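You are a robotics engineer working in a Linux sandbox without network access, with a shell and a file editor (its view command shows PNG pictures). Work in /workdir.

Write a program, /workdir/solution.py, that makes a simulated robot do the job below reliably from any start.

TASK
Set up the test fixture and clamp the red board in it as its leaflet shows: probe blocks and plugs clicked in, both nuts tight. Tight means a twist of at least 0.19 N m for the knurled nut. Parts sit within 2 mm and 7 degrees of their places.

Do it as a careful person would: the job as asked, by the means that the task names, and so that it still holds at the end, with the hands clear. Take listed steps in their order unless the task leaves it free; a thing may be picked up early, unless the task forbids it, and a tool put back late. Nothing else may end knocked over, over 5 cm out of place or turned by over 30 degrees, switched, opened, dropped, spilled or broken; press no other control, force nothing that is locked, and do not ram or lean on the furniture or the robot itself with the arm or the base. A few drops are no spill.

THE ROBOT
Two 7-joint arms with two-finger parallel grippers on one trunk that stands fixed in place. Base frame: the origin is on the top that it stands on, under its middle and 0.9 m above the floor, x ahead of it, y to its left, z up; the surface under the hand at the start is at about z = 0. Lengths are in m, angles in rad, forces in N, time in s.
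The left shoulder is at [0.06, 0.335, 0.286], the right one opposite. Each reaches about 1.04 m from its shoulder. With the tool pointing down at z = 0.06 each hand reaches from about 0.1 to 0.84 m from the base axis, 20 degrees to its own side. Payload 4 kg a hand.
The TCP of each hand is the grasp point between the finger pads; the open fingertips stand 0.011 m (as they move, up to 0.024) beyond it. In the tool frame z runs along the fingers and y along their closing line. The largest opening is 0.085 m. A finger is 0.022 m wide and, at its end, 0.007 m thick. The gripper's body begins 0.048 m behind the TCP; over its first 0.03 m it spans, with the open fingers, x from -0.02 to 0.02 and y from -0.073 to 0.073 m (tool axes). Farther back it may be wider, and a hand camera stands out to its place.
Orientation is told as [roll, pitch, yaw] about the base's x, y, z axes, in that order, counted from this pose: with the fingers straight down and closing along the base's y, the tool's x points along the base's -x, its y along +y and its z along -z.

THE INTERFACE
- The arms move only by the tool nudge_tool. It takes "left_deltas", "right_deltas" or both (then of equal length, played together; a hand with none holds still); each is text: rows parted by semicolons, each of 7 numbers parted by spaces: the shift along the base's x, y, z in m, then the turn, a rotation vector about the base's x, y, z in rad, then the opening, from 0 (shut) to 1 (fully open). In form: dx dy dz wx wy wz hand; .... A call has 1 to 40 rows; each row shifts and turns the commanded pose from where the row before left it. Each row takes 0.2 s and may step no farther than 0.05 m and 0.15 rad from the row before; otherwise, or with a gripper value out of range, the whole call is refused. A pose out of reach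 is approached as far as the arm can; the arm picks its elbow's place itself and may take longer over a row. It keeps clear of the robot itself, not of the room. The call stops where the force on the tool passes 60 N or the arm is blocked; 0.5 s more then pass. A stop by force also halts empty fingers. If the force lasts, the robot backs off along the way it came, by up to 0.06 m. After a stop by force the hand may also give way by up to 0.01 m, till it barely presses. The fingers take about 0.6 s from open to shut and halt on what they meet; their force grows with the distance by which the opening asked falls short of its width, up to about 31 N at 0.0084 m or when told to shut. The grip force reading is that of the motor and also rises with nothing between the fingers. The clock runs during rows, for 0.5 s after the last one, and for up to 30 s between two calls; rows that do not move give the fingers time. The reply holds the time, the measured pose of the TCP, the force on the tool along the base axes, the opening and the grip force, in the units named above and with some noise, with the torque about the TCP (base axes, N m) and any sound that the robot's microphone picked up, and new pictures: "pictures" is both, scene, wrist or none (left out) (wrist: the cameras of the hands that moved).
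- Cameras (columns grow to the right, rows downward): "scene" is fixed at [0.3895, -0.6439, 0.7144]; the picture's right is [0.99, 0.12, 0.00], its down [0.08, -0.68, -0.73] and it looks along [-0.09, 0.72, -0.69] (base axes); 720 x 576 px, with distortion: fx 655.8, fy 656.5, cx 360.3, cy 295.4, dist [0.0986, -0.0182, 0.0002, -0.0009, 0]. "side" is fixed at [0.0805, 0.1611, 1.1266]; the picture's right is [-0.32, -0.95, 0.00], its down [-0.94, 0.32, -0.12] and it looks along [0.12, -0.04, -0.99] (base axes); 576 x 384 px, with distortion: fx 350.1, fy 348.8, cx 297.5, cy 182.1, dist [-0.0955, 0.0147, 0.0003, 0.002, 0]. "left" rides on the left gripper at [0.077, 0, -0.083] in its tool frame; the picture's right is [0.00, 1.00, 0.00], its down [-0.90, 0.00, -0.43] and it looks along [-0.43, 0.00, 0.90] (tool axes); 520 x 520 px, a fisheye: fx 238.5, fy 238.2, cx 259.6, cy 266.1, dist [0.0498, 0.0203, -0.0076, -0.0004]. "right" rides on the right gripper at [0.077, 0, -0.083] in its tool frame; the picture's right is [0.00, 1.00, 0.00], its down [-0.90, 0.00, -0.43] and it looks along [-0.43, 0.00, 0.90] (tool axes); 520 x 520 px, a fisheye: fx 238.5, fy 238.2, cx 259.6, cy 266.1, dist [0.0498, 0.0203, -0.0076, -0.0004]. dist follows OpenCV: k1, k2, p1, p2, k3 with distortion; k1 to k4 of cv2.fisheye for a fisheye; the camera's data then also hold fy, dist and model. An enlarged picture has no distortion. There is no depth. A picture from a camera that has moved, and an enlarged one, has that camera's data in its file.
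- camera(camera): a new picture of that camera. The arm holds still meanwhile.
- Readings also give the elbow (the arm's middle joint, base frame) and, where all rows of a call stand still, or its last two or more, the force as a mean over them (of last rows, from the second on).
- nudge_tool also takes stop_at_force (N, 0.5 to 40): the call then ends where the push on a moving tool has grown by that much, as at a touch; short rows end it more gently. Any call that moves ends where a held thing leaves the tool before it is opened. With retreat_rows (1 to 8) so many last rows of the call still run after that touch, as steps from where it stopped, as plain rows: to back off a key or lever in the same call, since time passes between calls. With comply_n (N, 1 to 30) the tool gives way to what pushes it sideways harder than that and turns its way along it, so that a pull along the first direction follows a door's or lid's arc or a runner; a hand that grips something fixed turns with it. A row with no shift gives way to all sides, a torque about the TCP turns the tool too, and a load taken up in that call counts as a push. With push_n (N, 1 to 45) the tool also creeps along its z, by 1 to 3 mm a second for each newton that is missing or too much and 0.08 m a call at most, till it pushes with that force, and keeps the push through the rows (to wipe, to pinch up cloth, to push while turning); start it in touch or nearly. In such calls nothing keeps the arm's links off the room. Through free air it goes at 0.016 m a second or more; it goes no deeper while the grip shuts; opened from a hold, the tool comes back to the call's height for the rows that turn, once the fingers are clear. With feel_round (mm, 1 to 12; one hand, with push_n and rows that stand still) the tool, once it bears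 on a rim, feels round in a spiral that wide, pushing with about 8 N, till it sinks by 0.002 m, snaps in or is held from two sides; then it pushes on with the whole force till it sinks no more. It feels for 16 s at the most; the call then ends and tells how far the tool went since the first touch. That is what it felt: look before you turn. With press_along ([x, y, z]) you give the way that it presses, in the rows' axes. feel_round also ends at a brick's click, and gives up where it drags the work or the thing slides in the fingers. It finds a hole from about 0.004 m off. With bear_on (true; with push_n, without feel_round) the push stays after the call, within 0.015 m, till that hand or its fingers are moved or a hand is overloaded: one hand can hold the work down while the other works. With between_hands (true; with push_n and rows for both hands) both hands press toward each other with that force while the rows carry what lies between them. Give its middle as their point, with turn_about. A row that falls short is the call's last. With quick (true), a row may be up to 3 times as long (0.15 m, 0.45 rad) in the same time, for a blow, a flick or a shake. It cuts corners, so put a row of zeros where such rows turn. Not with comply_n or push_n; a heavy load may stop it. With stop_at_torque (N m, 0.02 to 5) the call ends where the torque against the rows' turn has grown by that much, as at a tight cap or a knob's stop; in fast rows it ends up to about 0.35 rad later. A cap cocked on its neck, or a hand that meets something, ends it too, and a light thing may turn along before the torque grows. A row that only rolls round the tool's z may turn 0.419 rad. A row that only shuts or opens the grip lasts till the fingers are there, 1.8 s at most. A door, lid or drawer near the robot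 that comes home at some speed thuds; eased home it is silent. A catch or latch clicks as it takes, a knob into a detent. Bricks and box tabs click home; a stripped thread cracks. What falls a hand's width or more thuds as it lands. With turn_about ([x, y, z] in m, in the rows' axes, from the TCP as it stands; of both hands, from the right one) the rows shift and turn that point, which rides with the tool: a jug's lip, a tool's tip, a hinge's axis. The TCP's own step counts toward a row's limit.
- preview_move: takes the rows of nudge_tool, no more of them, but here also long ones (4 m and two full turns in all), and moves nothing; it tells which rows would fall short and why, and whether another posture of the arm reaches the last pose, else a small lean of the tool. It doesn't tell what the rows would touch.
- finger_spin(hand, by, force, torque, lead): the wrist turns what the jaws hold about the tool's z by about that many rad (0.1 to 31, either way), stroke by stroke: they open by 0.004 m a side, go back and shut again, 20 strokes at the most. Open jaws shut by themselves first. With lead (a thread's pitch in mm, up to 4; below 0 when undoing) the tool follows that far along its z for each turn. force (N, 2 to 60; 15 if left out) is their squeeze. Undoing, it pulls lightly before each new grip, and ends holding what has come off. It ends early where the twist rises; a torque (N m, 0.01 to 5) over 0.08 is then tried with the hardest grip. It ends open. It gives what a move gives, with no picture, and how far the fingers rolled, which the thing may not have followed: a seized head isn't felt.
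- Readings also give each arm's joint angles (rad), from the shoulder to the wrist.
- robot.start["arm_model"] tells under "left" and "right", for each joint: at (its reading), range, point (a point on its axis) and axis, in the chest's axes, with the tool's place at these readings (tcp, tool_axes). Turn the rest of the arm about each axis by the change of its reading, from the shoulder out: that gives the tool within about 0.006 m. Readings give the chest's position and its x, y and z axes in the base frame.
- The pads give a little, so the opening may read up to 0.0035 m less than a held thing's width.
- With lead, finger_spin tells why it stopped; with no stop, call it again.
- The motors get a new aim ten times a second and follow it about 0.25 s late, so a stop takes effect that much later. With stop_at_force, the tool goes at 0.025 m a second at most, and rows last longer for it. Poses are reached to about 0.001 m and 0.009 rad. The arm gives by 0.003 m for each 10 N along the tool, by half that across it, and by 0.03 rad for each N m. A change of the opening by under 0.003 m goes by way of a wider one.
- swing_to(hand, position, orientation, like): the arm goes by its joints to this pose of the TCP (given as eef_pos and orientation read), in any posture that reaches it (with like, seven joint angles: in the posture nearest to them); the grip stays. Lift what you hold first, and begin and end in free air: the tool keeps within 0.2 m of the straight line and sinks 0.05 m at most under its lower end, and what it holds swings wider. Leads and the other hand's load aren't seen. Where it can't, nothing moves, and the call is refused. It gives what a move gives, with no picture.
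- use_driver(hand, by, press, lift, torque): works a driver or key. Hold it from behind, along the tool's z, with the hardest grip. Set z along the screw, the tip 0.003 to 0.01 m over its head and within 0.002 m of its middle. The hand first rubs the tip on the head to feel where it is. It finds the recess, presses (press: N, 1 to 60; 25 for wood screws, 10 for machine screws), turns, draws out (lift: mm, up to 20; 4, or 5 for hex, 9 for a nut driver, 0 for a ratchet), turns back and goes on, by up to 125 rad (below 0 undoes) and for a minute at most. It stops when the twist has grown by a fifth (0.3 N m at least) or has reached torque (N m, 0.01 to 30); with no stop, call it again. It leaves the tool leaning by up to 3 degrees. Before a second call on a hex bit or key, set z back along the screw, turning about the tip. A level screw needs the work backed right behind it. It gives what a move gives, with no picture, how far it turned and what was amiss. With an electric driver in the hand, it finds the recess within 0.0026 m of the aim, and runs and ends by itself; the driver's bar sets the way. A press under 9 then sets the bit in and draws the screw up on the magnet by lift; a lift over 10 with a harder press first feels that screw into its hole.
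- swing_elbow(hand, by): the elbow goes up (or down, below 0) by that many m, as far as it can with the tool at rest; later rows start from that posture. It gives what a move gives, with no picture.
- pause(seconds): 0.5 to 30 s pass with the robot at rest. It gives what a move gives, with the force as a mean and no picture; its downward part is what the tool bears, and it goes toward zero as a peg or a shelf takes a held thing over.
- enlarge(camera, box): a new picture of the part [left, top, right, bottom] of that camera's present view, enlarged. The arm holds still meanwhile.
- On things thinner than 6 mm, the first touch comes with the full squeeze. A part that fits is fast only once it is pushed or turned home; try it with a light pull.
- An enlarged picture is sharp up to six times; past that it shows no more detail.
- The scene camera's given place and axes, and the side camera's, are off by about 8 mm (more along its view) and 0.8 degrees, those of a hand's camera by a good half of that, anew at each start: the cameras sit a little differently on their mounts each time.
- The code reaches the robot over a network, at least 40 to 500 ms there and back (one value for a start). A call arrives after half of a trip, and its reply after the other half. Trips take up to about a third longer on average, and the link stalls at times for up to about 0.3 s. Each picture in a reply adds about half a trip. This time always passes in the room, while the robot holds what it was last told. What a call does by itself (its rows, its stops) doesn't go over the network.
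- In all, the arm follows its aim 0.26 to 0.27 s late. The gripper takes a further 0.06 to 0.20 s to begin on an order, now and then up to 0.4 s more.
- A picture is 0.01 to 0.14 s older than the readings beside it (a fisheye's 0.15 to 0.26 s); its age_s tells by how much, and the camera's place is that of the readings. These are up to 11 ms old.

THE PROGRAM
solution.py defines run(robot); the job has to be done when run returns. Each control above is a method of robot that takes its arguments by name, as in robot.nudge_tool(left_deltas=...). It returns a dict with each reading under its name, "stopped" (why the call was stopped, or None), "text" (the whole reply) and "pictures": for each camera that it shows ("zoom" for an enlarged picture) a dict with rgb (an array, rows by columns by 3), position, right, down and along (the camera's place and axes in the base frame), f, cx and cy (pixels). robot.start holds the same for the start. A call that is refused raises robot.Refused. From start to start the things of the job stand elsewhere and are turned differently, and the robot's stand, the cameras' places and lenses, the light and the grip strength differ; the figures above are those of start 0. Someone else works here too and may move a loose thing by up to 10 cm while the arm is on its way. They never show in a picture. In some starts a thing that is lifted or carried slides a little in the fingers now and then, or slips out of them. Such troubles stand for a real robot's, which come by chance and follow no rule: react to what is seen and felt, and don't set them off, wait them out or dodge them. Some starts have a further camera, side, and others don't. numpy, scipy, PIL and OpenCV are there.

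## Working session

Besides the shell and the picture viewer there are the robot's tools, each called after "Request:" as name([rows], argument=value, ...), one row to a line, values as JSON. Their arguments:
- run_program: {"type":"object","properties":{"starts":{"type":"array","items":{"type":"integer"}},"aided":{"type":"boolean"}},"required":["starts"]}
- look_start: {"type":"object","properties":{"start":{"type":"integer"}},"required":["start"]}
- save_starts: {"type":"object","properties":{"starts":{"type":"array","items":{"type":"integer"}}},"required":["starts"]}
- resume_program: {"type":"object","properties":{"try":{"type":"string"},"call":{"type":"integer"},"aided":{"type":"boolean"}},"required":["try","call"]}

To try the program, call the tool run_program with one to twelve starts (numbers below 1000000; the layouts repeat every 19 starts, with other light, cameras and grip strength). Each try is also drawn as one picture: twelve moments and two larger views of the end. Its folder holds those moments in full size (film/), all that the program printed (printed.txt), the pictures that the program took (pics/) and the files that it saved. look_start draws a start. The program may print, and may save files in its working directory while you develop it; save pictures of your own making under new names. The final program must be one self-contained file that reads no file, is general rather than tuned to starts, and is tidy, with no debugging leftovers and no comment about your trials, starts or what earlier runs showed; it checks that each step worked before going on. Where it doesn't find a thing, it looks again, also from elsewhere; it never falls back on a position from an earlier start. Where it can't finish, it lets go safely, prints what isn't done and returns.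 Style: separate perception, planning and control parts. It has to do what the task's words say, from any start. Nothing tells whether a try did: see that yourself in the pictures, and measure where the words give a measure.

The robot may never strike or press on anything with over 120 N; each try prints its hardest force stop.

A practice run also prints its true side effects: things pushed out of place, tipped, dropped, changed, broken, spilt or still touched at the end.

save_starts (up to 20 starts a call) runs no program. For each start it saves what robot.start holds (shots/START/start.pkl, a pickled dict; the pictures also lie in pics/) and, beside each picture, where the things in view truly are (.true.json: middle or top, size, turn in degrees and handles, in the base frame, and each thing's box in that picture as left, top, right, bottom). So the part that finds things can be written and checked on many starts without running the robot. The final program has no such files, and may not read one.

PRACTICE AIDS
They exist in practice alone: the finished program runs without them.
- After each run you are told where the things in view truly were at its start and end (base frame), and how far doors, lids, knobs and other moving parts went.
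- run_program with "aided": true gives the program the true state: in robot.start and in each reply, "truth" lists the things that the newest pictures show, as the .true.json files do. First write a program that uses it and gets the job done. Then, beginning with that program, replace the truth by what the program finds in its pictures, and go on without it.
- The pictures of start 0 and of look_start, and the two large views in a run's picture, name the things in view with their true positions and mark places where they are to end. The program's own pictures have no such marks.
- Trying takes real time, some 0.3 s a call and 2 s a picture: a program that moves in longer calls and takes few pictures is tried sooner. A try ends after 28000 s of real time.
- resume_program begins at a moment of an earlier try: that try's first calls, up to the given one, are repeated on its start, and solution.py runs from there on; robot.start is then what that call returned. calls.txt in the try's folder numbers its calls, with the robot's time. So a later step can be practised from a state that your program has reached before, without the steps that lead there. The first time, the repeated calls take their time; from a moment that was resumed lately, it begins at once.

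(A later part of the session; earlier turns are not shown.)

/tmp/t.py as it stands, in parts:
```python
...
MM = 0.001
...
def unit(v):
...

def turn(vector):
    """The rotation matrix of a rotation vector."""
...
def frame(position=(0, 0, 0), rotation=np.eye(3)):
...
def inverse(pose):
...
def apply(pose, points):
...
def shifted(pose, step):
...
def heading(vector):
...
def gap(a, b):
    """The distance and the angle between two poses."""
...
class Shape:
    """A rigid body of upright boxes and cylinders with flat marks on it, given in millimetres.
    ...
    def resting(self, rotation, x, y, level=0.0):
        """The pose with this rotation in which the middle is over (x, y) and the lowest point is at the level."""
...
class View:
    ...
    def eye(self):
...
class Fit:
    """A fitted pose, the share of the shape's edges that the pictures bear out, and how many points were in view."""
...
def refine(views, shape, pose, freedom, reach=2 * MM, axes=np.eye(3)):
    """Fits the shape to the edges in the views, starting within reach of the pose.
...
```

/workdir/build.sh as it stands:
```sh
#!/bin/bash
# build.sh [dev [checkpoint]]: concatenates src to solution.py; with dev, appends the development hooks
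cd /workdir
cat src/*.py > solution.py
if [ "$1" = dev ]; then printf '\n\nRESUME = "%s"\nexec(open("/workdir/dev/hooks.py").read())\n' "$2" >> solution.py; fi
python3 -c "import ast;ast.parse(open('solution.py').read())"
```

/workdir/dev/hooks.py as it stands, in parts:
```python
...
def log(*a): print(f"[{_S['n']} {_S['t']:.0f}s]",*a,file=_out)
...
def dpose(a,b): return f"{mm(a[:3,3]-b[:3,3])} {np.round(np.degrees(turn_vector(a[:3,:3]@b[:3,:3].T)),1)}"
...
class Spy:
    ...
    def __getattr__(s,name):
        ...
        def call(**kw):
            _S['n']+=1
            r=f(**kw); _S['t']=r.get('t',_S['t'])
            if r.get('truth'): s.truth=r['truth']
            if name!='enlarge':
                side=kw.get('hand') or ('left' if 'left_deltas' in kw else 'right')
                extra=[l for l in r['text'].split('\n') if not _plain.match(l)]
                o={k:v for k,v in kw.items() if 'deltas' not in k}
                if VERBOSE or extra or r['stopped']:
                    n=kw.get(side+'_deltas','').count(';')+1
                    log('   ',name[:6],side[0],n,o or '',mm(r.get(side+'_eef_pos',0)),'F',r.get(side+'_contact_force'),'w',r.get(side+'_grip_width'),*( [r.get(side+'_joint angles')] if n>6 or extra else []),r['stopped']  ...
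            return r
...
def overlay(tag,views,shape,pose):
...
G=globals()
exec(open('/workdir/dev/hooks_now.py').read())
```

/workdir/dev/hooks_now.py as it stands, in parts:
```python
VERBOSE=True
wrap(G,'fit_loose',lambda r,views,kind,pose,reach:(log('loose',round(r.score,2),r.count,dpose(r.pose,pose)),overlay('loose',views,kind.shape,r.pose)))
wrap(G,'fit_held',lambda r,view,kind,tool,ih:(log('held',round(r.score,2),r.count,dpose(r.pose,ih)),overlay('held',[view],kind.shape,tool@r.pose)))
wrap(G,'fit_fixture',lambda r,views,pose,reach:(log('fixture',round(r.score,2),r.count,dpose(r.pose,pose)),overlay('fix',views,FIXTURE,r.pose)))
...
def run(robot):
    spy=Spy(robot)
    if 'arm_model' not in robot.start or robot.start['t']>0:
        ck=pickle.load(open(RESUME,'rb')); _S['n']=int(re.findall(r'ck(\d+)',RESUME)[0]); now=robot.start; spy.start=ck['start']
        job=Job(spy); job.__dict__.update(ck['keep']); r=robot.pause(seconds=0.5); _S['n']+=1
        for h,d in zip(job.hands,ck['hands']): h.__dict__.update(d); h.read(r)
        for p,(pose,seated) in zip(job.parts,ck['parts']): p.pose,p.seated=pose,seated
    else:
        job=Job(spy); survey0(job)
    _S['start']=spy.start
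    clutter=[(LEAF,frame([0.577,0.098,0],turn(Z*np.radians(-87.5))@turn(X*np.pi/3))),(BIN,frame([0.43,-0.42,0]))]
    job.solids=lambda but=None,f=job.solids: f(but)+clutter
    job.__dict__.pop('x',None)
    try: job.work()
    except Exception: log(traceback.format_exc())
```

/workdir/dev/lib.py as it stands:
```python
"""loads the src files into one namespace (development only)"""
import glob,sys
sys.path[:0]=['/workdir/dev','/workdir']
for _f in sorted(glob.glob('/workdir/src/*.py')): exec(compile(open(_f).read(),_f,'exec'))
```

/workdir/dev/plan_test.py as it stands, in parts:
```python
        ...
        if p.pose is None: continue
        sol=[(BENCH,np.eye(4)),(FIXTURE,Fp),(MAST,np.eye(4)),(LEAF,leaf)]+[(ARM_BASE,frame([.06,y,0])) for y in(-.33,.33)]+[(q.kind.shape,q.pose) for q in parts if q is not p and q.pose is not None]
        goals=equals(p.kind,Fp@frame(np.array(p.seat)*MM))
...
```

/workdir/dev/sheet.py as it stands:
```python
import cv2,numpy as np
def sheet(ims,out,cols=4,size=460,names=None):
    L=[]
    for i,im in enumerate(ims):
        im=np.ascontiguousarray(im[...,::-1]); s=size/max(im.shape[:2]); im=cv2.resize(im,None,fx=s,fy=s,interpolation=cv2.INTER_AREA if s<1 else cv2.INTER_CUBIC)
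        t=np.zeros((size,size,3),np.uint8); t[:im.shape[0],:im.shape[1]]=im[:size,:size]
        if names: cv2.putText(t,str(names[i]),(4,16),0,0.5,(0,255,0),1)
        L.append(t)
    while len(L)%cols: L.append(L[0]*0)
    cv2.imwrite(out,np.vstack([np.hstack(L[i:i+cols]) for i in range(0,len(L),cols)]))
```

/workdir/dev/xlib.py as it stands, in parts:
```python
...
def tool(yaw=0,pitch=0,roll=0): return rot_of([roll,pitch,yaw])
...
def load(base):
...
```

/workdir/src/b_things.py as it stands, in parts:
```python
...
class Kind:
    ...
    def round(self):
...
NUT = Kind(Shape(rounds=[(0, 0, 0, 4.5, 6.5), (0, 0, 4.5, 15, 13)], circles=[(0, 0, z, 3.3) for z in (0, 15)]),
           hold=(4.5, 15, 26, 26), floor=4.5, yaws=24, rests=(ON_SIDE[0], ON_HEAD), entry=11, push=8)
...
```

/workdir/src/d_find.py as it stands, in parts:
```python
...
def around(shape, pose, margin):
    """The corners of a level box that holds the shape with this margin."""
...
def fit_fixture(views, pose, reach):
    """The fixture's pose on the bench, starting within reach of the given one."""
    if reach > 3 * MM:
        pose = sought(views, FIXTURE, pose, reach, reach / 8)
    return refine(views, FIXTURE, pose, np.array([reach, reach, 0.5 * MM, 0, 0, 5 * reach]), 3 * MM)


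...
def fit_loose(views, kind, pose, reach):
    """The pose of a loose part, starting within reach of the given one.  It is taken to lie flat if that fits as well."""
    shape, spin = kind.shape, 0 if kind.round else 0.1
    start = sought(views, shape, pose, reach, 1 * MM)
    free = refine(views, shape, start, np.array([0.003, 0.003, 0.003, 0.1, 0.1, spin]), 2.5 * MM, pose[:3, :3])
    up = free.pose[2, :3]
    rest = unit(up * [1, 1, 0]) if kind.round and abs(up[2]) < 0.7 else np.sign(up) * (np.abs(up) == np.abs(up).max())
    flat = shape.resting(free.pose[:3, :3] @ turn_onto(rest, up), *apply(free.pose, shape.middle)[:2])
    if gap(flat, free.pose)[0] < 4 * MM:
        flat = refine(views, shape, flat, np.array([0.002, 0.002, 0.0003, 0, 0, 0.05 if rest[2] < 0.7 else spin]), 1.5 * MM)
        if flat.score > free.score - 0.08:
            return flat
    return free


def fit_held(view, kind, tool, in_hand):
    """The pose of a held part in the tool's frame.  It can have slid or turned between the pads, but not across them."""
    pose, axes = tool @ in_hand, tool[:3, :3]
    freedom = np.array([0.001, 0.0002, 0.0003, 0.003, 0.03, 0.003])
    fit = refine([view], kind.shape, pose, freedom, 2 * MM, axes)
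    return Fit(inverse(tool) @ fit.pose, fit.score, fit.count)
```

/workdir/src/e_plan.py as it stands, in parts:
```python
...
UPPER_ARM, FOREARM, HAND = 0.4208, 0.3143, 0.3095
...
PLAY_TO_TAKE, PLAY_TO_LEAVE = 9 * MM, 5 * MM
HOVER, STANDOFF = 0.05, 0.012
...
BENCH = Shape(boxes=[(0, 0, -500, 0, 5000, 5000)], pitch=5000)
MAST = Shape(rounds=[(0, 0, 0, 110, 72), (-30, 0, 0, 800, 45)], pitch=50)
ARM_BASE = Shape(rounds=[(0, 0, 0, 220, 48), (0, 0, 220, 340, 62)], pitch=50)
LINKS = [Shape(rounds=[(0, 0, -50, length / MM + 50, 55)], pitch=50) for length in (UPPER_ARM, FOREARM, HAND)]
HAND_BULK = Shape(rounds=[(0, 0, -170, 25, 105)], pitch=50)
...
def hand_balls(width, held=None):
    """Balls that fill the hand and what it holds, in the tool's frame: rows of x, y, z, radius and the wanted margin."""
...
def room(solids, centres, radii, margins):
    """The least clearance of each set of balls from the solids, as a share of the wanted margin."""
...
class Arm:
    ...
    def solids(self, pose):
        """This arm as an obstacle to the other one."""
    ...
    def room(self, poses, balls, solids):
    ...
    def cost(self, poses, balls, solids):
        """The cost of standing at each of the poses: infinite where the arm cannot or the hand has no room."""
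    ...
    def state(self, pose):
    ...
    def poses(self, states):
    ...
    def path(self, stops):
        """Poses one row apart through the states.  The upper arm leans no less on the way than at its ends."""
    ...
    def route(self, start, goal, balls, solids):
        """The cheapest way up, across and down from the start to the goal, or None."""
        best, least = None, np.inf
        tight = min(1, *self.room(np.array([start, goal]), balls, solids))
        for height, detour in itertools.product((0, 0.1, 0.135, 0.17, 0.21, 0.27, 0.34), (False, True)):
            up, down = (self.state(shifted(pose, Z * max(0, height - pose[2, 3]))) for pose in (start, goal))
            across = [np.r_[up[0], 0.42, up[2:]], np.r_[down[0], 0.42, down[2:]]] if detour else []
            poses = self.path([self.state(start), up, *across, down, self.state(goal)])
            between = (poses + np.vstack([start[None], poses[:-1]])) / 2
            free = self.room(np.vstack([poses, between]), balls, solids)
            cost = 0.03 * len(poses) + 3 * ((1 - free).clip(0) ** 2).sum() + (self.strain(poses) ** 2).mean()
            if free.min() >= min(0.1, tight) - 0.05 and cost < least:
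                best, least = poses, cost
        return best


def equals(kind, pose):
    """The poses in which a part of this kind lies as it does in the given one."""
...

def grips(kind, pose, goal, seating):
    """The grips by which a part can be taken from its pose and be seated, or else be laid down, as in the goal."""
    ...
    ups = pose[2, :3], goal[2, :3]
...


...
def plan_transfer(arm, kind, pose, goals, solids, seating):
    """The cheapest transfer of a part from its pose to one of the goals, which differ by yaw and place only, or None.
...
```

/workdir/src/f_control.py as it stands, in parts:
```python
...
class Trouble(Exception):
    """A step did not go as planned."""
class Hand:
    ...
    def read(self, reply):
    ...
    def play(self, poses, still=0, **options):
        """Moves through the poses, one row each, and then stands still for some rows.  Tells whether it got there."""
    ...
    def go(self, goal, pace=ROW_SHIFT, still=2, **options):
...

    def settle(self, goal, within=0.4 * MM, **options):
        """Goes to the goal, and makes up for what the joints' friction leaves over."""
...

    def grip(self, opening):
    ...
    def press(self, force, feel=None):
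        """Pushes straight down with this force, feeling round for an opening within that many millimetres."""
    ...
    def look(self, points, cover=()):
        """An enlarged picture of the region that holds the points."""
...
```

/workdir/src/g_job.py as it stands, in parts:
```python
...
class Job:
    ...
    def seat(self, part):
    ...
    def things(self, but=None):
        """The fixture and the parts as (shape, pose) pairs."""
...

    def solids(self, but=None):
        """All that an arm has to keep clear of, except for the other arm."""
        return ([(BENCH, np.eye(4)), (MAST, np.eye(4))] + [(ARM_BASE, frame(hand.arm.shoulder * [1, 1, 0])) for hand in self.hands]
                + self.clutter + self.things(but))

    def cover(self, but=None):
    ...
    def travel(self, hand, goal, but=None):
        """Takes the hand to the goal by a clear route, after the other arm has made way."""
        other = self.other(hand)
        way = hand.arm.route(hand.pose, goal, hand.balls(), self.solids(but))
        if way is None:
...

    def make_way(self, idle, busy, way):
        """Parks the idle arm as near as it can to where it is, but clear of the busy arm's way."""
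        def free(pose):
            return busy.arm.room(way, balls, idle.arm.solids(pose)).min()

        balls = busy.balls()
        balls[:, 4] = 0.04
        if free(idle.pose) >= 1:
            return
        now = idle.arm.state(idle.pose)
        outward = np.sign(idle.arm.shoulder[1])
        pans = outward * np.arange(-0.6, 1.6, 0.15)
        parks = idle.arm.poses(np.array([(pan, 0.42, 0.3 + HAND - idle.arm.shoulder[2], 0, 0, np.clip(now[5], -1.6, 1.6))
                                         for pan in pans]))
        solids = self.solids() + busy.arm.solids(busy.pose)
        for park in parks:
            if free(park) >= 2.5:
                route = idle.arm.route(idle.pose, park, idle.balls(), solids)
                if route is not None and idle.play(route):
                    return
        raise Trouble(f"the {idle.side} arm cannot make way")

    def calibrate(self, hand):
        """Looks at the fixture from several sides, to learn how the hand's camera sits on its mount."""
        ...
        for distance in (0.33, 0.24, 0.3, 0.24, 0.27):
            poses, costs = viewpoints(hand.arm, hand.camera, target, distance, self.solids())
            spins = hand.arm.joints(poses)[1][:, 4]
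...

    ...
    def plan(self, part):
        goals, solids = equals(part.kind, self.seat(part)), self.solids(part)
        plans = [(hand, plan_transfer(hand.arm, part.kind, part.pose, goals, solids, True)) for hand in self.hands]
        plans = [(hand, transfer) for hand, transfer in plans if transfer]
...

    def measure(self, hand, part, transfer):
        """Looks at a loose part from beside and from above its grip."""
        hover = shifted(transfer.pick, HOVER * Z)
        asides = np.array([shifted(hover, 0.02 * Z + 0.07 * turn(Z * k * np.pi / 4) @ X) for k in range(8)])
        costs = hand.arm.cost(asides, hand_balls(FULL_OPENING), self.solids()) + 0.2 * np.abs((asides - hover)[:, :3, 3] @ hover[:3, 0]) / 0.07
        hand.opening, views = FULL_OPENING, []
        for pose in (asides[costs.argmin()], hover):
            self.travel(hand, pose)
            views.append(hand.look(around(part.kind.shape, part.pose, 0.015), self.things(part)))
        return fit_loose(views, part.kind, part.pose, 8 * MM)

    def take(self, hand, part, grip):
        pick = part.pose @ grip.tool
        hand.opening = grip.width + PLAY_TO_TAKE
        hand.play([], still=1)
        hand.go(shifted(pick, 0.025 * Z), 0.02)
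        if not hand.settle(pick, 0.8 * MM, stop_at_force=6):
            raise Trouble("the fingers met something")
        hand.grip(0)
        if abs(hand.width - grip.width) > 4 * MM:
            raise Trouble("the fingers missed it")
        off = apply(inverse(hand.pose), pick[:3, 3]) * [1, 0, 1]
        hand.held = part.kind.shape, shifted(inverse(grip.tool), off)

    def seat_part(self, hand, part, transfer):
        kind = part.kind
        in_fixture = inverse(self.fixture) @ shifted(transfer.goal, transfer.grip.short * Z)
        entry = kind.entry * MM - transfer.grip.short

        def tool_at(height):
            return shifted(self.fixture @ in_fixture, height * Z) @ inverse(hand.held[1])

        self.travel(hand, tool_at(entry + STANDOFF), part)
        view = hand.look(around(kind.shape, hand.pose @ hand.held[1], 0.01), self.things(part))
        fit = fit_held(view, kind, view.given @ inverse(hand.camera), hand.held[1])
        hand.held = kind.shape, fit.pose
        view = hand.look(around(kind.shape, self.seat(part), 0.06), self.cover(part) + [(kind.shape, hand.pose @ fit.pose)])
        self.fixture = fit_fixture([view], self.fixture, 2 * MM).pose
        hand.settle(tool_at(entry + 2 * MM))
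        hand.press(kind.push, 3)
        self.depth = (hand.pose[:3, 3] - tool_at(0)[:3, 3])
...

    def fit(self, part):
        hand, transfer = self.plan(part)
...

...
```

```bash
cd /workdir; python3 - <<'E'
s=open('src/e_plan.py').read()
s=s.replace('''ARM_BASE = Shape(rounds=[(0, 0, 0, 220, 48), (0, 0, 220, 340, 62)], pitch=50)
''','''OWN_BASE, OTHER_BASE = (Shape(rounds=[(0, 0, 0, 220, 48), (0, 0, 220, top, 62)], pitch=50) for top in (340, 450))
''')
open('src/e_plan.py','w').write(s)
s=open('src/f_control.py').read()
a=s.index('    def settle'); b=s.index('    def grip')
s=s[:a]+'''    def settle(self, goal, **options):
        """Goes slowly to the goal, and tries again where the joints' friction leaves it well off."""
        for _ in range(3):
            if not self.go(goal, 0.01, **options):
                return False
            distance, angle = gap(self.pose, goal)
            if distance < 1.6 * MM and angle < 0.012:
                break
        return True

'''+s[b:]
open('src/f_control.py','w').write(s)
s=open('src/d_find.py').read()
s=s.replace("np.array([reach, reach, 0.5 * MM, 0, 0, 5 * reach])","np.array([reach, reach, 1 * MM, 0.003, 0.003, 5 * reach])")
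s=s.replace('''        if flat.score > free.score - 0.08:
            return flat
''','''        if flat.score > free.score - 0.08:
            return Fit(shape.resting(flat.pose[:3, :3], *apply(flat.pose, shape.middle)[:2]), flat.score, flat.count)
''').replace("[0.002, 0.002, 0.0003, 0, 0, 0.05","[0.002, 0.002, 0.001, 0, 0, 0.05")
a=s.index('def fit_held')
s=s[:a]+'''def fit_held(view, kind, pose, tool):
    """The pose of a held part.  It can have shifted or turned between the pads; its height is taken as known."""
    level = unit(tool[:3, 1] * [1, 1, 0])
    freedom = np.array([0.002, 0.001, 0.0001, 0.005, 0.03, 0.005])
    return refine([view], kind.shape, pose, freedom, 2.5 * MM, np.array([np.cross(level, Z), level, Z]).T)
'''
open('src/d_find.py','w').write(s)

s=open('src/g_job.py').read()
s=s.replace('''    def solids(self, but=None):
        """All that an arm has to keep clear of, except for the other arm."""
        return ([(BENCH, np.eye(4)), (MAST, np.eye(4))] + [(ARM_BASE, frame(hand.arm.shoulder * [1, 1, 0])) for hand in self.hands]
                + self.clutter + self.things(but))
''','''    def solids(self, hand, but=None):
        """All that the hand's arm has to keep clear of, except for the other arm's links, which can make way."""
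        bases = [(OWN_BASE if h is hand else OTHER_BASE, frame(h.arm.shoulder * [1, 1, 0])) for h in self.hands]
        return [(BENCH, np.eye(4)), (MAST, np.eye(4))] + bases + self.clutter + self.things(but)
''')
s=s.replace("hand.balls(), self.solids(but))","hand.balls(), self.solids(hand, but))").replace("distance, self.solids())","distance, self.solids(hand))")
a=s.index('    def make_way'); b=s.index('    def calibrate')
s=s[:a]+'''    def make_way(self, idle, busy, way):
        """Parks the idle arm, unless it is clear of the busy arm's way already."""
        def free(pose):
            return min(2.5, busy.arm.room(way, balls, idle.arm.solids(pose)).min())

        balls = busy.balls()
        balls[:, 4] = 0.04
        if free(idle.pose) >= 1.3:
            return
        now = idle.arm.state(idle.pose)
        pans = np.sign(idle.arm.shoulder[1]) * np.arange(-0.6, 1.6, 0.15)
        parks = idle.arm.poses(np.array([(pan, 0.42, 0.3 + HAND - idle.arm.shoulder[2], 0, 0, np.clip(now[5], -1.6, 1.6))
                                         for pan in pans]))
        gains = np.array([free(park) for park in parks]) - free(idle.pose) - 0.2 * np.abs(pans - now[0])
        for k in np.argsort(-gains)[:(gains > 0.1).sum()]:
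            route = idle.arm.route(idle.pose, parks[k], idle.balls(), self.solids(idle) + busy.arm.solids(busy.pose))
            if route is not None and idle.play(route):
                return

'''+s[b:]
s=s.replace('''        goals, solids = equals(part.kind, self.seat(part)), self.solids(part)
        plans = [(hand, plan_transfer(hand.arm, part.kind, part.pose, goals, solids, True)) for hand in self.hands]''','''        goals = equals(part.kind, self.seat(part))
        plans = [(hand, plan_transfer(hand.arm, part.kind, part.pose, goals, self.solids(hand, part), True))
                 for hand in self.hands]''')
a=s.index('    def measure'); b=s.index('    def fit(self')
s=s[:a]+'''    def measure(self, hand, part, transfer):
        """Looks at a loose part from beside and from above its grip."""
        hover = shifted(transfer.pick, HOVER * Z)
        hand.opening, views = transfer.grip.width + PLAY_TO_TAKE, []
        ways = np.array([turn(Z * k * np.pi / 6) @ X for k in range(12)])
        asides = np.array([shifted(hover, 0.02 * Z + 0.07 * way) for way in ways])
        costs = hand.arm.cost(asides, hand_balls(hand.opening), self.solids(hand)) + (ways @ hover[:3, 0]).clip(0)
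        for pose in (asides[costs.argmin()], hover):
            self.travel(hand, pose)
            views.append(hand.look(around(part.kind.shape, part.pose, 0.015), self.things(part)))
        return fit_loose(views, part.kind, part.pose, 8 * MM)

    def take(self, hand, part, grip):
        pick = part.pose @ grip.tool
        hand.go(shifted(pick, 0.025 * Z), 0.02)
        if not hand.settle(pick, stop_at_force=6):
            raise Trouble("the fingers met something")
        hand.grip(0)
        if abs(hand.width - grip.width) > 4 * MM:
            raise Trouble("the fingers missed it")
        off = apply(inverse(hand.pose), pick[:3, 3]) * [1, 0, 1]
        hand.held = part.kind.shape, shifted(inverse(grip.tool), off)

    def aim(self, hand, part, goal):
        """The tool's pose in which the held part is at the goal, which is given in the fixture's frame."""
        shape, in_hand = hand.held
        wide = hand.look(around(shape, self.seat(part), 0.06), self.cover(part) + [(shape, hand.pose @ in_hand)])
        seen = fit_fixture([wide], self.fixture, 2 * MM).pose
        bias = (seen @ goal)[2, 3] - goal[2, 3]
        close = hand.look(around(shape, hand.pose @ in_hand, 0.01), self.things(part))
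        held = fit_held(close, part.kind, shifted(hand.pose @ in_hand, bias * Z), hand.pose).pose
        self.fixture = frame(seen[:3, 3] * [1, 1, 0], turn(heading(seen[:3, 0]) * Z))
        return seen @ goal @ inverse(held) @ hand.pose

    def seat_part(self, hand, part, transfer):
        kind = part.kind
        goal = inverse(self.fixture) @ shifted(transfer.goal, transfer.grip.short * Z)
        entry = kind.entry * MM - transfer.grip.short
        self.travel(hand, shifted(self.fixture @ goal @ inverse(hand.held[1]), (entry + STANDOFF) * Z), part)
        home = self.aim(hand, part, goal)
        hand.settle(shifted(home, (entry + 3 * MM) * Z))
        hand.press(kind.push, 3)
        self.depth = (hand.pose[:3, 3] - home[:3, 3])
        if kind is NUT:
            for _ in range(5):
                hand.read(self.robot.finger_spin(hand=hand.side, by=31, lead=1, torque=0.3))
                if "twist" in hand.reply["text"]:
                    break
        else:
            hand.grip(transfer.grip.width + PLAY_TO_LEAVE)
        hand.held, hand.opening = None, transfer.grip.width + PLAY_TO_LEAVE
        part.seated = True
        hand.go(shifted(hand.pose, 0.04 * Z), 0.02)
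        view = hand.look(around(kind.shape, self.seat(part), 0.02), self.things(part))
        return refine([view], kind.shape, self.fixture @ goal, np.array([0.0005, 0.0005, 0.003, 0.02, 0.02, 0]), 2 * MM)

'''+s[b:]
open('src/g_job.py','w').write(s)
s=open('dev/hooks_now.py').read()
s=s.replace("lambda r,view,kind,tool,ih:(log('held',round(r.score,2),r.count,dpose(r.pose,ih)),overlay('held',[view],kind.shape,tool@r.pose))","lambda r,view,kind,pose,tool:(log('held',round(r.score,2),r.count,dpose(inverse(tool)@r.pose,inverse(tool)@pose)),overlay('held',[view],kind.shape,r.pose))")
s=s.replace("job.solids=lambda but=None,f=job.solids: f(but)+clutter","job.solids=lambda hand,but=None,f=job.solids: f(hand,but)+clutter")
s=s.replace("VERBOSE=True","VERBOSE=False")
open('dev/hooks_now.py','w').write(s)
s=open('dev/hooks.py').read()
s=s.replace("r['stopped'] or '',' | '.join(extra))","' | '.join(extra).replace('; the commanded pose is now the measured one',''))")
open('dev/hooks.py','w').write(s)
s=open('dev/plan_test.py').read()
s=s.replace("(ARM_BASE,","(OWN_BASE,")
open('dev/plan_test.py','w').write(s)
E
./build.sh dev /workdir/runs/008_start0/ck87.pkl; sed -n 85,89p runs/008_start0/calls.txt
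```

```text
85 132.9 s nudge_tool
86 134.5 s nudge_tool
87 134.6 s enlarge
88 140.0 s nudge_tool
89 140.0 s enlarge
```

Request:
resume_program(try="008_start0", call=87)

```text
start 0: the program ran to its end; ended at 151 s after 9 calls; force stops 0; side effects: none; picture: runs/009_start0/film.png
truly, at the start (base frame, m): test fixture middle [0.362, 0.13, 0.047], turned -90.0 degrees; locating pin middle [0.187, 0.433, 0.016], turned 60.0 degrees; support post middle [0.52, 0.1, 0.012], turned -79.0 degrees; stop sleeve middle [0.211, 0.211, 0.02], turned 11.0 degrees; locating pin middle [0.522, 0.25, 0.016], turned 171.0 degrees; support post middle [0.122, 0.143, 0.012], turned 179.0 degrees; stop sleeve middle [0.577, 0.427, 0.02], turned -85.0 degrees; sensor board middle [0.162, -0.025, 0.013], turned -114.0 degrees; pressure plate middle [0.418, -0.168, 0.026], turned -104.0 degrees; probe block middle [0.499, 0.059, 0.012], turned -79.0 degrees; probe block middle [0.242, 0.089, 0.012], turned -4.0 degrees; probe block middle [0.213, 0.147, 0.012], turned -152.0 degrees; probe block middle [0.078, 0.244, 0.012], turned 33.0 degrees; knurled nut middle [0.491, 0.311, 0.008], turned 101.0 degrees; knurled nut middle [0.401, 0.398, 0.021], turned -65.0 degrees; coding plug middle [0.094, -0.25, 0.016], turned 29.0 degrees
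truly, at the end (base frame, m): test fixture middle [0.362, 0.13, 0.047], turned -90.0 degrees; locating pin middle [0.187, 0.433, 0.016], turned 60.0 degrees; support post middle [0.52, 0.1, 0.012], turned -79.0 degrees; stop sleeve middle [0.229, 0.207, 0.02], turned 37.0 degrees; locating pin middle [0.522, 0.25, 0.016], turned 171.0 degrees; support post middle [0.122, 0.143, 0.012], turned 179.0 degrees; stop sleeve middle [0.577, 0.427, 0.02], turned -85.0 degrees; sensor board middle [0.162, -0.025, 0.013], turned -114.0 degrees; pressure plate middle [0.418, -0.168, 0.026], turned -104.0 degrees; probe block middle [0.399, 0.154, 0.04], turned -90.0 degrees; probe block middle [0.399, 0.106, 0.04], turned 90.0 degrees; probe block middle [0.361, 0.154, 0.041], turned -90.0 degrees; probe block middle [0.207, 0.2, 0.008], turned 99.0 degrees; knurled nut middle [0.491, 0.311, 0.008], turned 101.0 degrees; knurled nut middle [0.401, 0.398, 0.021], turned -65.0 degrees; coding plug middle [0.094, -0.25, 0.016], turned 29.0 degrees
```

```bash
cd /workdir; cut -c1-400 runs/009_start0/out.txt; cat runs/009_start0/calls.txt | tail -12; ls runs/009_start0 runs/009_start0/film
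```

```text
[88 0s] CHECKPOINT orange probe block
[88 0s] PLAN orange probe block right 1.17 lean 18 w 29.7
[92 143s] loose 0.78 260 [0.1 2.2 0. ] [1.9 1.7 0.1]
[96 151s]     nudge_ r 12  [328.3 137.5  95. ] F [2.1, -2.9, -0.5] w 0.0 [1.152, 0.867, 0.449, 1.326, -0.586, 1.236, -0.731] stopped in row 10 (right hand): the held thing left the tool
[96 151s] Traceback (most recent call last):
  File "<string>", line 40, in run
  File "solution.py", line 1050, in work
    self.fit(part)
    ~~~~~~~~^^^^^^
  File "<string>", line 36, in g
  File "solution.py", line 1045, in fit
    self.seat_part(hand, part, transfer)
    ~~~~~~~~~~~~~~^^^^^^^^^^^^^^^^^^^^^^
  File "<string>", line 36, in g
  File "solution.py", line 1020, in seat_part
    self.travel(hand, shifted(self.fixture @ goal @ inverse(hand.held[1]), (entry + STANDOFF) * Z), part)
    ~~~~~~~~~~~^^^^^^^^^^^^^^^^^^^^^^^^^^^^^^^^^^^^^^^^^^^^^^^^^^^^^^^^^^^^^^^^^^^^^^^^^^^^^^^^^^^^^^^^^^
  File "solution.py", line 934, in travel
    raise Trouble(f"the {hand.side} hand was stopped on its way")
<run_path>.Trouble: the right hand was stopped on its way

85 132.8 s nudge_tool
86 134.4 s nudge_tool
87 134.5 s enlarge
88 135.6 s pause
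89 140.8 s nudge_tool
90 140.9 s enlarge
91 143.4 s nudge_tool
92 143.5 s enlarge
93 145.2 s nudge_tool
94 147.2 s nudge_tool
95 148.2 s nudge_tool
96 150.8 s nudge_tool
runs/009_start0:
calls.txt
ck88.pkl
film
film.png
o001_loose.jpg
o002_loose.jpg
out.txt
pics
printed.txt
solution.py

runs/009_start0/film:
00_0s.png
01_15s.png
02_29s.png
03_41s.png
04_55s.png
05_71s.png
06_81s.png
07_96s.png
08_109s.png
09_122s.png
10_141s.png
11_151s.png
```

View /workdir/runs/009_start0/film.png

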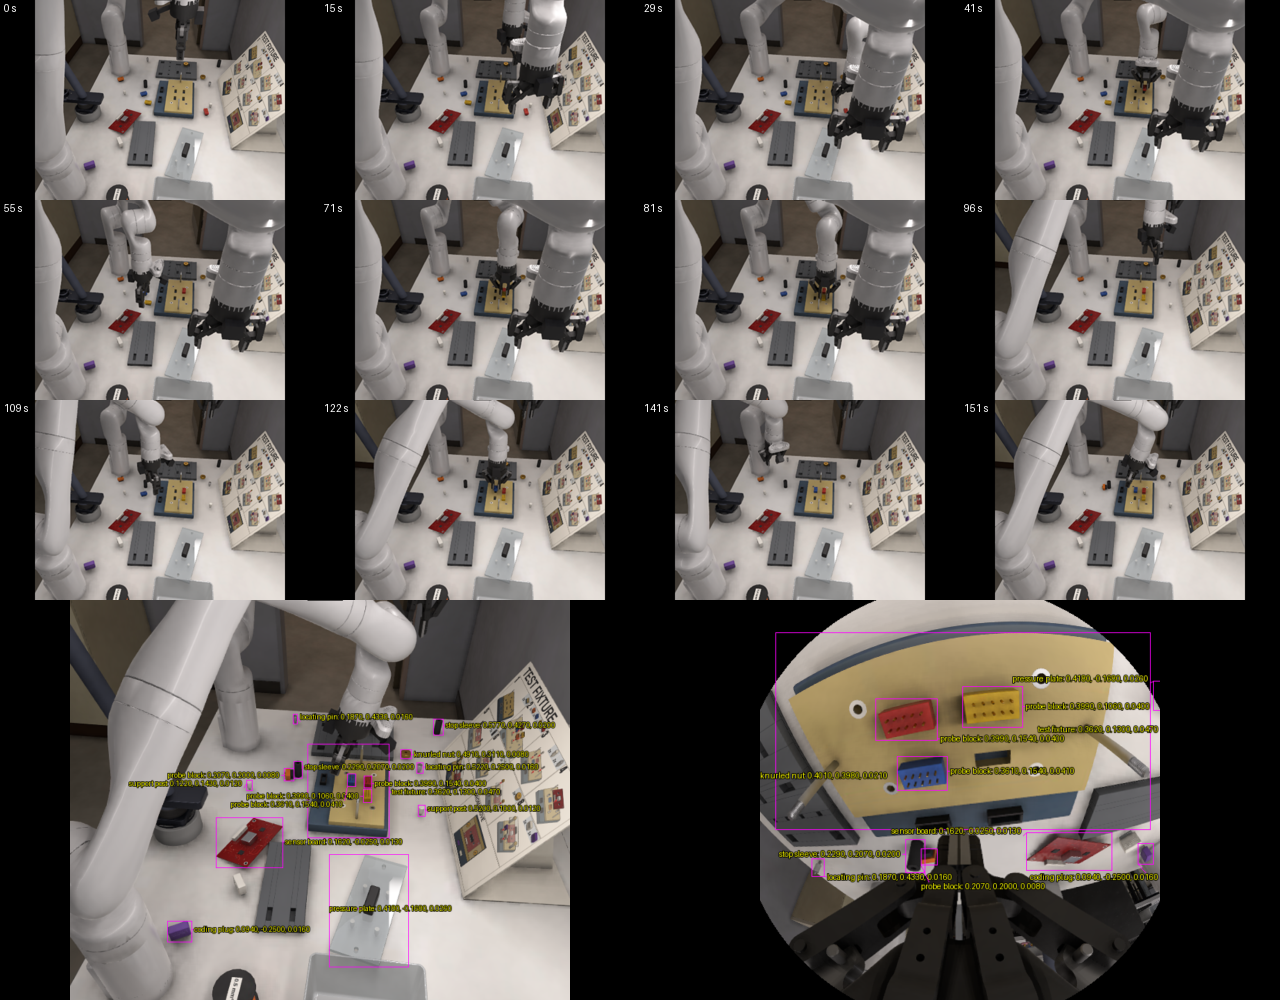

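```bash
cd /workdir; cat > dev/t2.py <<'E'
from lib import *
import pickle
np.set_printoptions(precision=3,suppress=True,linewidth=150)
ck=pickle.load(open('runs/009_start0/ck88.pkl','rb'))
class R: start=ck['start']
job=Job(R); job.__dict__.update(ck['keep'])
for p,(pose,seated) in zip(job.parts,ck['parts']): p.pose,p.seated=pose,seated
part=job.parts[3]; hand,tr=job.plan(part)
hand.held=part.kind.shape,inverse(tr.grip.tool); hand.width=tr.grip.width
goal=shifted(tr.goal@tr.grip.tool,(0.0076+STANDOFF)*Z)
way=hand.arm.route(tr.pick,goal,hand.balls(),job.solids(hand,part))
for p,r in zip(way,hand.arm.room(way,hand.balls(),job.solids(hand,part))): print((p@hand.held[1])[:3,3],r)
print(tr.grip)
E
python3 dev/t2.py; python3 - <<'E'
import sys; sys.path.insert(0,'/workdir/dev')
from sheet import *
import glob
f=sorted(glob.glob('/workdir/runs/009_start0/o*.jpg'))+sorted(glob.glob('/workdir/runs/008_start0/o*held.jpg'))+sorted(glob.glob('/workdir/runs/008_start0/o*fix.jpg'))
sheet([cv2.imread(x)[...,::-1] for x in f],'/workdir/pics/a.png',4,400,[x.split('/')[-1] for x in f])
E
```

```text
[0.078 0.244 0.036] 0.9861042076389965
[0.087 0.243 0.064] 0.8814264879155734
[0.123 0.235 0.061] 1.5978028345542683
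[0.159 0.225 0.059] 1.588843657128996
[0.193 0.212 0.057] 1.1929977411237511
[0.227 0.198 0.057] 1.1756622425945504
[0.259 0.181 0.057] 1.5691869132260117
[0.29  0.162 0.058] 1.565499829708318
[0.319 0.142 0.06 ] 1.5635208203645883
[0.347 0.12  0.063] 1.1940766188320817
[0.361 0.107 0.048] 0.7999999999928273
Grip(tool=array([[ 0.   , -1.   , -0.   ,  0.   ],
       [-0.951, -0.   ,  0.309, -0.005],
       [-0.309, -0.   , -0.951,  0.035],
       [ 0.   ,  0.   ,  0.   ,  1.   ]]), width=np.float64(0.0297), cost=np.float64(1.1253403804964321), short=0)
```

View /workdir/pics/a.png

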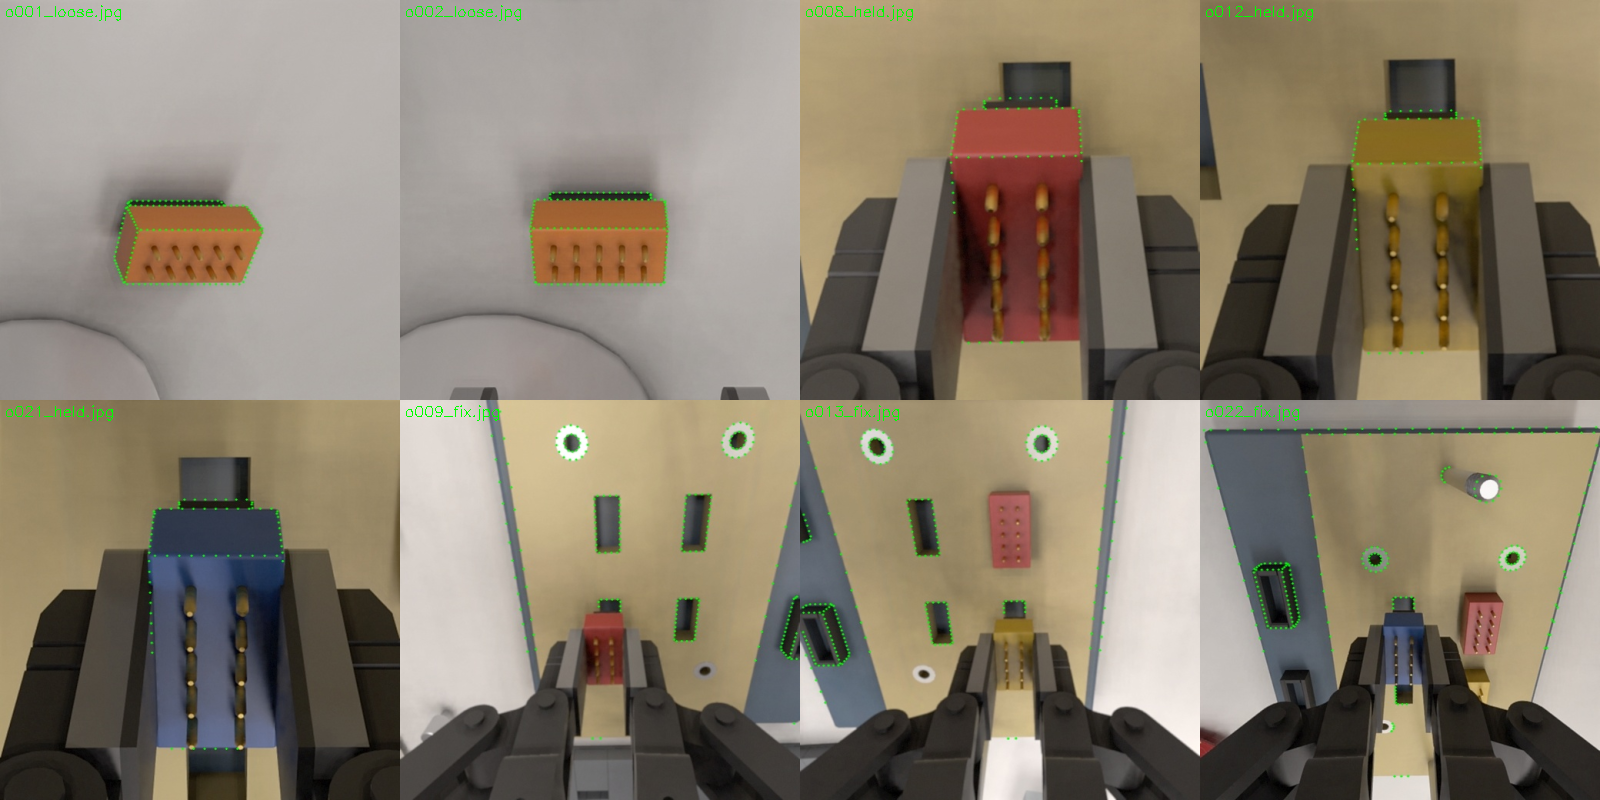

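```bash
cd /workdir; python3 - <<'E'
s=open('src/e_plan.py').read()
a=s.index('        best, least = None, np.inf\n        tight'); b=s.index('            across = [')
s=s[:a]+'''        best, least = None, np.inf
        balls = np.c_[balls[:, :4], balls[:, 4].clip(0.025)]
        tight = self.room(np.array([start, goal]), balls, solids)
        for height, detour in itertools.product((0, 0.1, 0.135, 0.17, 0.21, 0.27, 0.34), (False, True)):
            up, down = (self.state(shifted(pose, Z * max(0.025 * (1 - min(free, 1)), height - pose[2, 3])))
                        for pose, free in zip((start, goal), tight))
'''+s[b:]
s=s.replace("if free.min() >= min(0.1, tight) - 0.05 and","if free.min() >= min(0.3, *tight) - 0.05 and")
open('src/e_plan.py','w').write(s)
E
python3 dev/t2.py; ./build.sh dev /workdir/runs/008_start0/ck87.pkl
```

```text
[0.078 0.244 0.038] 0.9839695421824128
[0.076 0.233 0.065] 0.9423463466570701
[0.071 0.196 0.065] 0.9841981225242139
[0.077 0.164 0.063] 1.1282347268125312
[0.108 0.145 0.06 ] 1.7006954618284413
[0.136 0.124 0.058] 1.7032964282978589
[0.161 0.102 0.057] 1.7032964282978589
[0.184 0.078 0.057] 1.7032964282978589
[0.203 0.053 0.057] 1.7032964282978589
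[0.22  0.028 0.059] 1.7032964282978589
[0.233 0.003 0.061] 1.7032964282978589
[ 0.244 -0.02   0.065] 1.7017007911911575
[0.27  0.008 0.065] 1.6502833468227749
[0.296 0.036 0.065] 1.608459438613121
[0.321 0.063 0.065] 1.5785714317827082
[0.347 0.091 0.065] 1.5639573193013345
[0.361 0.107 0.048] 0.7999999999928273
Grip(tool=array([[ 0.   , -1.   , -0.   ,  0.   ],
       [-0.951, -0.   ,  0.309, -0.005],
       [-0.309, -0.   , -0.951,  0.035],
       [ 0.   ,  0.   ,  0.   ,  1.   ]]), width=np.float64(0.0297), cost=np.float64(1.1253403804964321), short=0)
```

Request:
resume_program(try="008_start0", call=87)

```text
start 0: the program ran to its end; ended at 352 s after 124 calls; force stops 0; side effects: none; picture: runs/010_start0/film.png
truly, at the start (base frame, m): test fixture middle [0.362, 0.13, 0.047], turned -90.0 degrees; locating pin middle [0.187, 0.433, 0.016], turned 60.0 degrees; support post middle [0.52, 0.1, 0.012], turned -79.0 degrees; stop sleeve middle [0.211, 0.211, 0.02], turned 11.0 degrees; locating pin middle [0.522, 0.25, 0.016], turned 171.0 degrees; support post middle [0.122, 0.143, 0.012], turned 179.0 degrees; stop sleeve middle [0.577, 0.427, 0.02], turned -85.0 degrees; sensor board middle [0.162, -0.025, 0.013], turned -114.0 degrees; pressure plate middle [0.418, -0.168, 0.026], turned -104.0 degrees; probe block middle [0.499, 0.059, 0.012], turned -79.0 degrees; probe block middle [0.242, 0.089, 0.012], turned -4.0 degrees; probe block middle [0.213, 0.147, 0.012], turned -152.0 degrees; probe block middle [0.078, 0.244, 0.012], turned 33.0 degrees; knurled nut middle [0.491, 0.311, 0.008], turned 101.0 degrees; knurled nut middle [0.401, 0.398, 0.021], turned -65.0 degrees; coding plug middle [0.094, -0.25, 0.016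], turned 29.0 degrees
truly, at the end (base frame, m): test fixture middle [0.362, 0.13, 0.047], turned -90.0 degrees; locating pin middle [0.348, 0.186, 0.043], turned 31.0 degrees; support post middle [0.412, 0.186, 0.039], turned -60.0 degrees; stop sleeve middle [0.38, 0.222, 0.056], turned 4.0 degrees; locating pin middle [0.412, 0.074, 0.043], turned -165.0 degrees; support post middle [0.348, 0.074, 0.039], turned 151.0 degrees; stop sleeve middle [0.527, 0.22, 0.008], turned 4.0 degrees; sensor board middle [0.38, 0.131, 0.059], turned -90.0 degrees; pressure plate middle [0.418, -0.168, 0.026], turned -104.0 degrees; probe block middle [0.399, 0.154, 0.04], turned -90.0 degrees; probe block middle [0.361, 0.154, 0.04], turned -90.0 degrees; probe block middle [0.361, 0.106, 0.04], turned 90.0 degrees; knurled nut middle [0.491, 0.311, 0.008], turned 101.0 degrees; knurled nut middle [0.401, 0.398, 0.021], turned -65.0 degrees; coding plug middle [0.094, -0.25, 0.016], turned 29.0 degrees; loopback plug middle [0.171, -0.144, 0.016], turned 123.0 degrees
```

```bash
cd /workdir; cut -c1-420 runs/010_start0/out.txt | sed 's/stopped in row 5 (\(left\|right\) hand)//; s/.push_n.: //; s/, .press_along.: \[0, 0, -1\]//'
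```

```text
[88 0s] CHECKPOINT orange probe block
[88 0s] PLAN orange probe block right 1.17 lean 18 w 29.7
[92 145s] loose 0.72 267 [0.2 1.5 0. ] [0. 0. 0.]
[97 154s] fixture 0.78 409 [-0.1 -0.1  0.1] [-0.1  0.  -0.2]
[98 154s] held 0.69 104 [ 1.3  1.5 -0.3] [ 0.2 -1.1 -0. ]
[101 164s]     nudge_ r 5 {25, 'feel_round': 3} [364.2 106.   65.8] F [0.4, 0.3, -0.5] w 0.0298 [1.049, 0.935, 0.424, 1.288, -0.564, 1.26, -0.497] the right tool went since the first touch: [-0.0003, -0.003, -0.0082] | heard: snap | : it sank and bears again, or is held from two sides
[104 166s] SEATED orange probe block depth [ 0.3 -2.5  0.7] check 0.89 [ 0.  -0.2 -0.2] real 53
[104 166s] CHECKPOINT front locating pin
[104 166s] PLAN front locating pin right 0.35 lean 18 w 12.0
[110 176s] loose 0.66 189 [ 0.5 -1.   0. ] [ 0. -0.  0.]
[115 185s] fixture 0.74 237 [-0.   0.3  0.4] [ 0.   0.1 -0. ]
[116 185s] held 0.73 80 [-3.1  1.5  1. ] [-0.   0.4  0. ]
[119 199s]     nudge_ r 5 {10, 'feel_round': 3} [348.2 184.8  62.9] F [-0.9, -0.4, 0.2] w 0.0119 [1.351, 0.846, 0.639, 1.634, -1.023, 0.77, -1.766] the right tool went since the first touch: [-0.0003, 0.0013, -0.0001] | : it sank and bears again, or is held from two sides
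[122 202s] SEATED front locating pin depth [-1.7  1.9 -1.6] check 0.77 [-0.   0.2 -1.1] real 113
[122 202s] CHECKPOINT back locating pin
[122 202s] PLAN back locating pin right 0.22 lean 9 w 12.0
[126 211s] loose 0.8 225 [0.2 0.7 0. ] [-0. -0.  0.]
[132 220s] fixture 0.9 83 [ 0.2 -0.4  0.1] [0.  0.1 0. ]
[133 220s] held 0.74 46 [-1.8  1.4 -0.3] [-0.  -1.6 -0. ]
[135 231s]     nudge_ r 5 {10, 'feel_round': 3} [411.2  74.9  62.1] F [0.9, -0.6, 0.1] w 0.0122 [0.73, 0.747, -0.035, 1.648, -0.258, 0.654, 1.271] the right tool went since the first touch: [-0.0001, -0.0015, 0.0003] | : it sank and bears again, or is held from two sides
[138 234s] SEATED back locating pin depth [ 1.1 -2.6 -0.9] check 0.76 [-0.3 -0.6 -3.4] real 166
[138 234s] CHECKPOINT back support post
[138 234s] PLAN back support post right 0.12 lean 0 w 12.0
[142 239s] loose 0.64 193 [-0.2  0.8  0. ] [-0. -0. -0.]
[147 246s] fixture 0.75 258 [-0.3  0.1  0.7] [-0.1  0.2  0.1]
[148 246s] held 0.72 48 [-2.6  1.1 -0. ] [-0.   0.4  0. ]
[151 255s]     nudge_ r 5 {10, 'feel_round': 3} [411.9 185.8  61.2] F [0.0, 0.7, 0.5] w 0.012 [1.084, 0.984, 0.255, 1.094, -0.236, 1.094, 0.478] the right tool went since the first touch: [-0.0008, -0.004, -0.009] | : it sank and bears again, or is held from two sides
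[154 257s] SEATED back support post depth [-0.  -3.4 -1.9] check 0.76 [-0.3 -0.3 -0.8] real 210
[154 257s] CHECKPOINT front support post
[154 257s] PLAN front support post right 0.17 lean 0 w 12.0
[158 262s] loose 0.69 183 [0.7 0.3 0. ] [-0. -0.  0.]
[163 271s] fixture 0.69 155 [ 0.3 -0.2  0.4] [-0. -0. -0.]
[164 271s] held 0.77 44 [-2.1  1.4 -0. ] [0.1 0.1 0. ]
[167 279s]     nudge_ r 5 {10, 'feel_round': 3} [348.   74.6  61.4] F [0.0, -0.1, 0.7] w 0.012 [1.051, 0.731, 0.166, 1.658, -0.168, 0.766, 0.768] the right tool went since the first touch: [0.001, -0.0027, -0.0089] | : it sank and bears again, or is held from two sides
[170 282s] SEATED front support post depth [ 1.3 -2.8 -1.4] check 0.79 [-0.4 -0.9 -2.2] real 260
[170 282s] CHECKPOINT red board
[170 282s] PLAN red board right 0.33 lean 0 w 20.5
[174 286s] loose 0.71 697 [0.9 1.2 1.2] [-3.6 -7.8  0.3]
[179 295s] fixture 0.79 271 [-0.2  0.5 -0.3] [-0.  -0.  -0.1]
[180 295s] held 0.67 255 [-1.3  1.2  0. ] [0.1 0.5 0. ]
[183 300s]     nudge_ r 5 {8, 'feel_round': 3} [379.8 131.8  80.4] F [-0.5, 0.0, 1.8] w 0.0219 [1.121, 0.826, 0.279, 1.384, -0.237, 0.967, 0.778] the right tool went since the first touch: [0.0, -0.0002, -0.0004] | heard: snap | : it sank and bears again, or is held from two sides
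[186 302s] SEATED red board depth [ 0.9 -0.5  0.1] check 0.7 [-0.2  0.6 -0.2] real 304
[186 302s] CHECKPOINT left stop sleeve
[186 302s] PLAN left stop sleeve right 0.06 lean 0 w 17.8
[190 307s] loose 0.82 187 [0.  0.8 0. ] [-0. -0. -0.]
[195 315s] fixture 0.64 312 [-0.1 -0.5  0.2] [-0.2  0.1  0.3]
[196 315s] held 0.73 59 [-1.2  1.3 -0. ] [ 0.1 -0.7 -0. ]
[198 328s]     nudge_ r 5 {8, 'feel_round': 3} [379.9 221.5  75.8] F [0.1, 0.8, 1.4] w 0.0168 [1.089, 0.974, 0.124, 1.049, -0.133, 1.107, 1.134] the right tool went since the first touch: [-0.0003, -0.0013, -0.0002] | : it sank and bears again, or is held from two sides
[201 331s] SEATED left stop sleeve depth [ 1.5 -1.5 -0. ] check 0.88 [ 0.6 -0.2 -0.3] real 377
[201 331s] CHECKPOINT right stop sleeve
[201 331s] PLAN right stop sleeve left 0.06 lean 0 w 17.8
[205 338s] loose 0.83 187 [1.5 0.9 0. ] [-0.  0.  0.]
[209 344s]     nudge_ r 14  [379.4 222.1 157.2] F [-0.6, -0.7, 0.1] w 0.0226 [1.084, 0.892, 0.117, 0.948, -0.112, 1.286, 1.114] right hand out of reach, approached as far as the arm can: row 2 (row 2: the arm would meet the other arm; short by 0.037 m and 0.0 rad)
[211 352s]     nudge_ l 18  [431.8  82.3 168.4] F [-1.1, -1.8, 0.3] w 0.0 [0.941, 0.497, 0.52, 1.738, -0.291, 0.979, -2.026] heard: thud | stopped in row 15 (left hand): the held thing left the tool
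[211 352s] Traceback (most recent call last):
  File "<string>", line 40, in run
  File "solution.py", line 1052, in work
    self.fit(part)
    ~~~~~~~~^^^^^^
  File "<string>", line 36, in g
  File "solution.py", line 1047, in fit
    self.seat_part(hand, part, transfer)
    ~~~~~~~~~~~~~~^^^^^^^^^^^^^^^^^^^^^^
  File "<string>", line 36, in g
  File "solution.py", line 1022, in seat_part
    self.travel(hand, shifted(self.fixture @ goal @ inverse(hand.held[1]), (entry + STANDOFF) * Z), part)
    ~~~~~~~~~~~^^^^^^^^^^^^^^^^^^^^^^^^^^^^^^^^^^^^^^^^^^^^^^^^^^^^^^^^^^^^^^^^^^^^^^^^^^^^^^^^^^^^^^^^^^
  File "solution.py", line 936, in travel
    raise Trouble(f"the {hand.side} hand was stopped on its way")
<run_path>.Trouble: the left hand was stopped on its way
```

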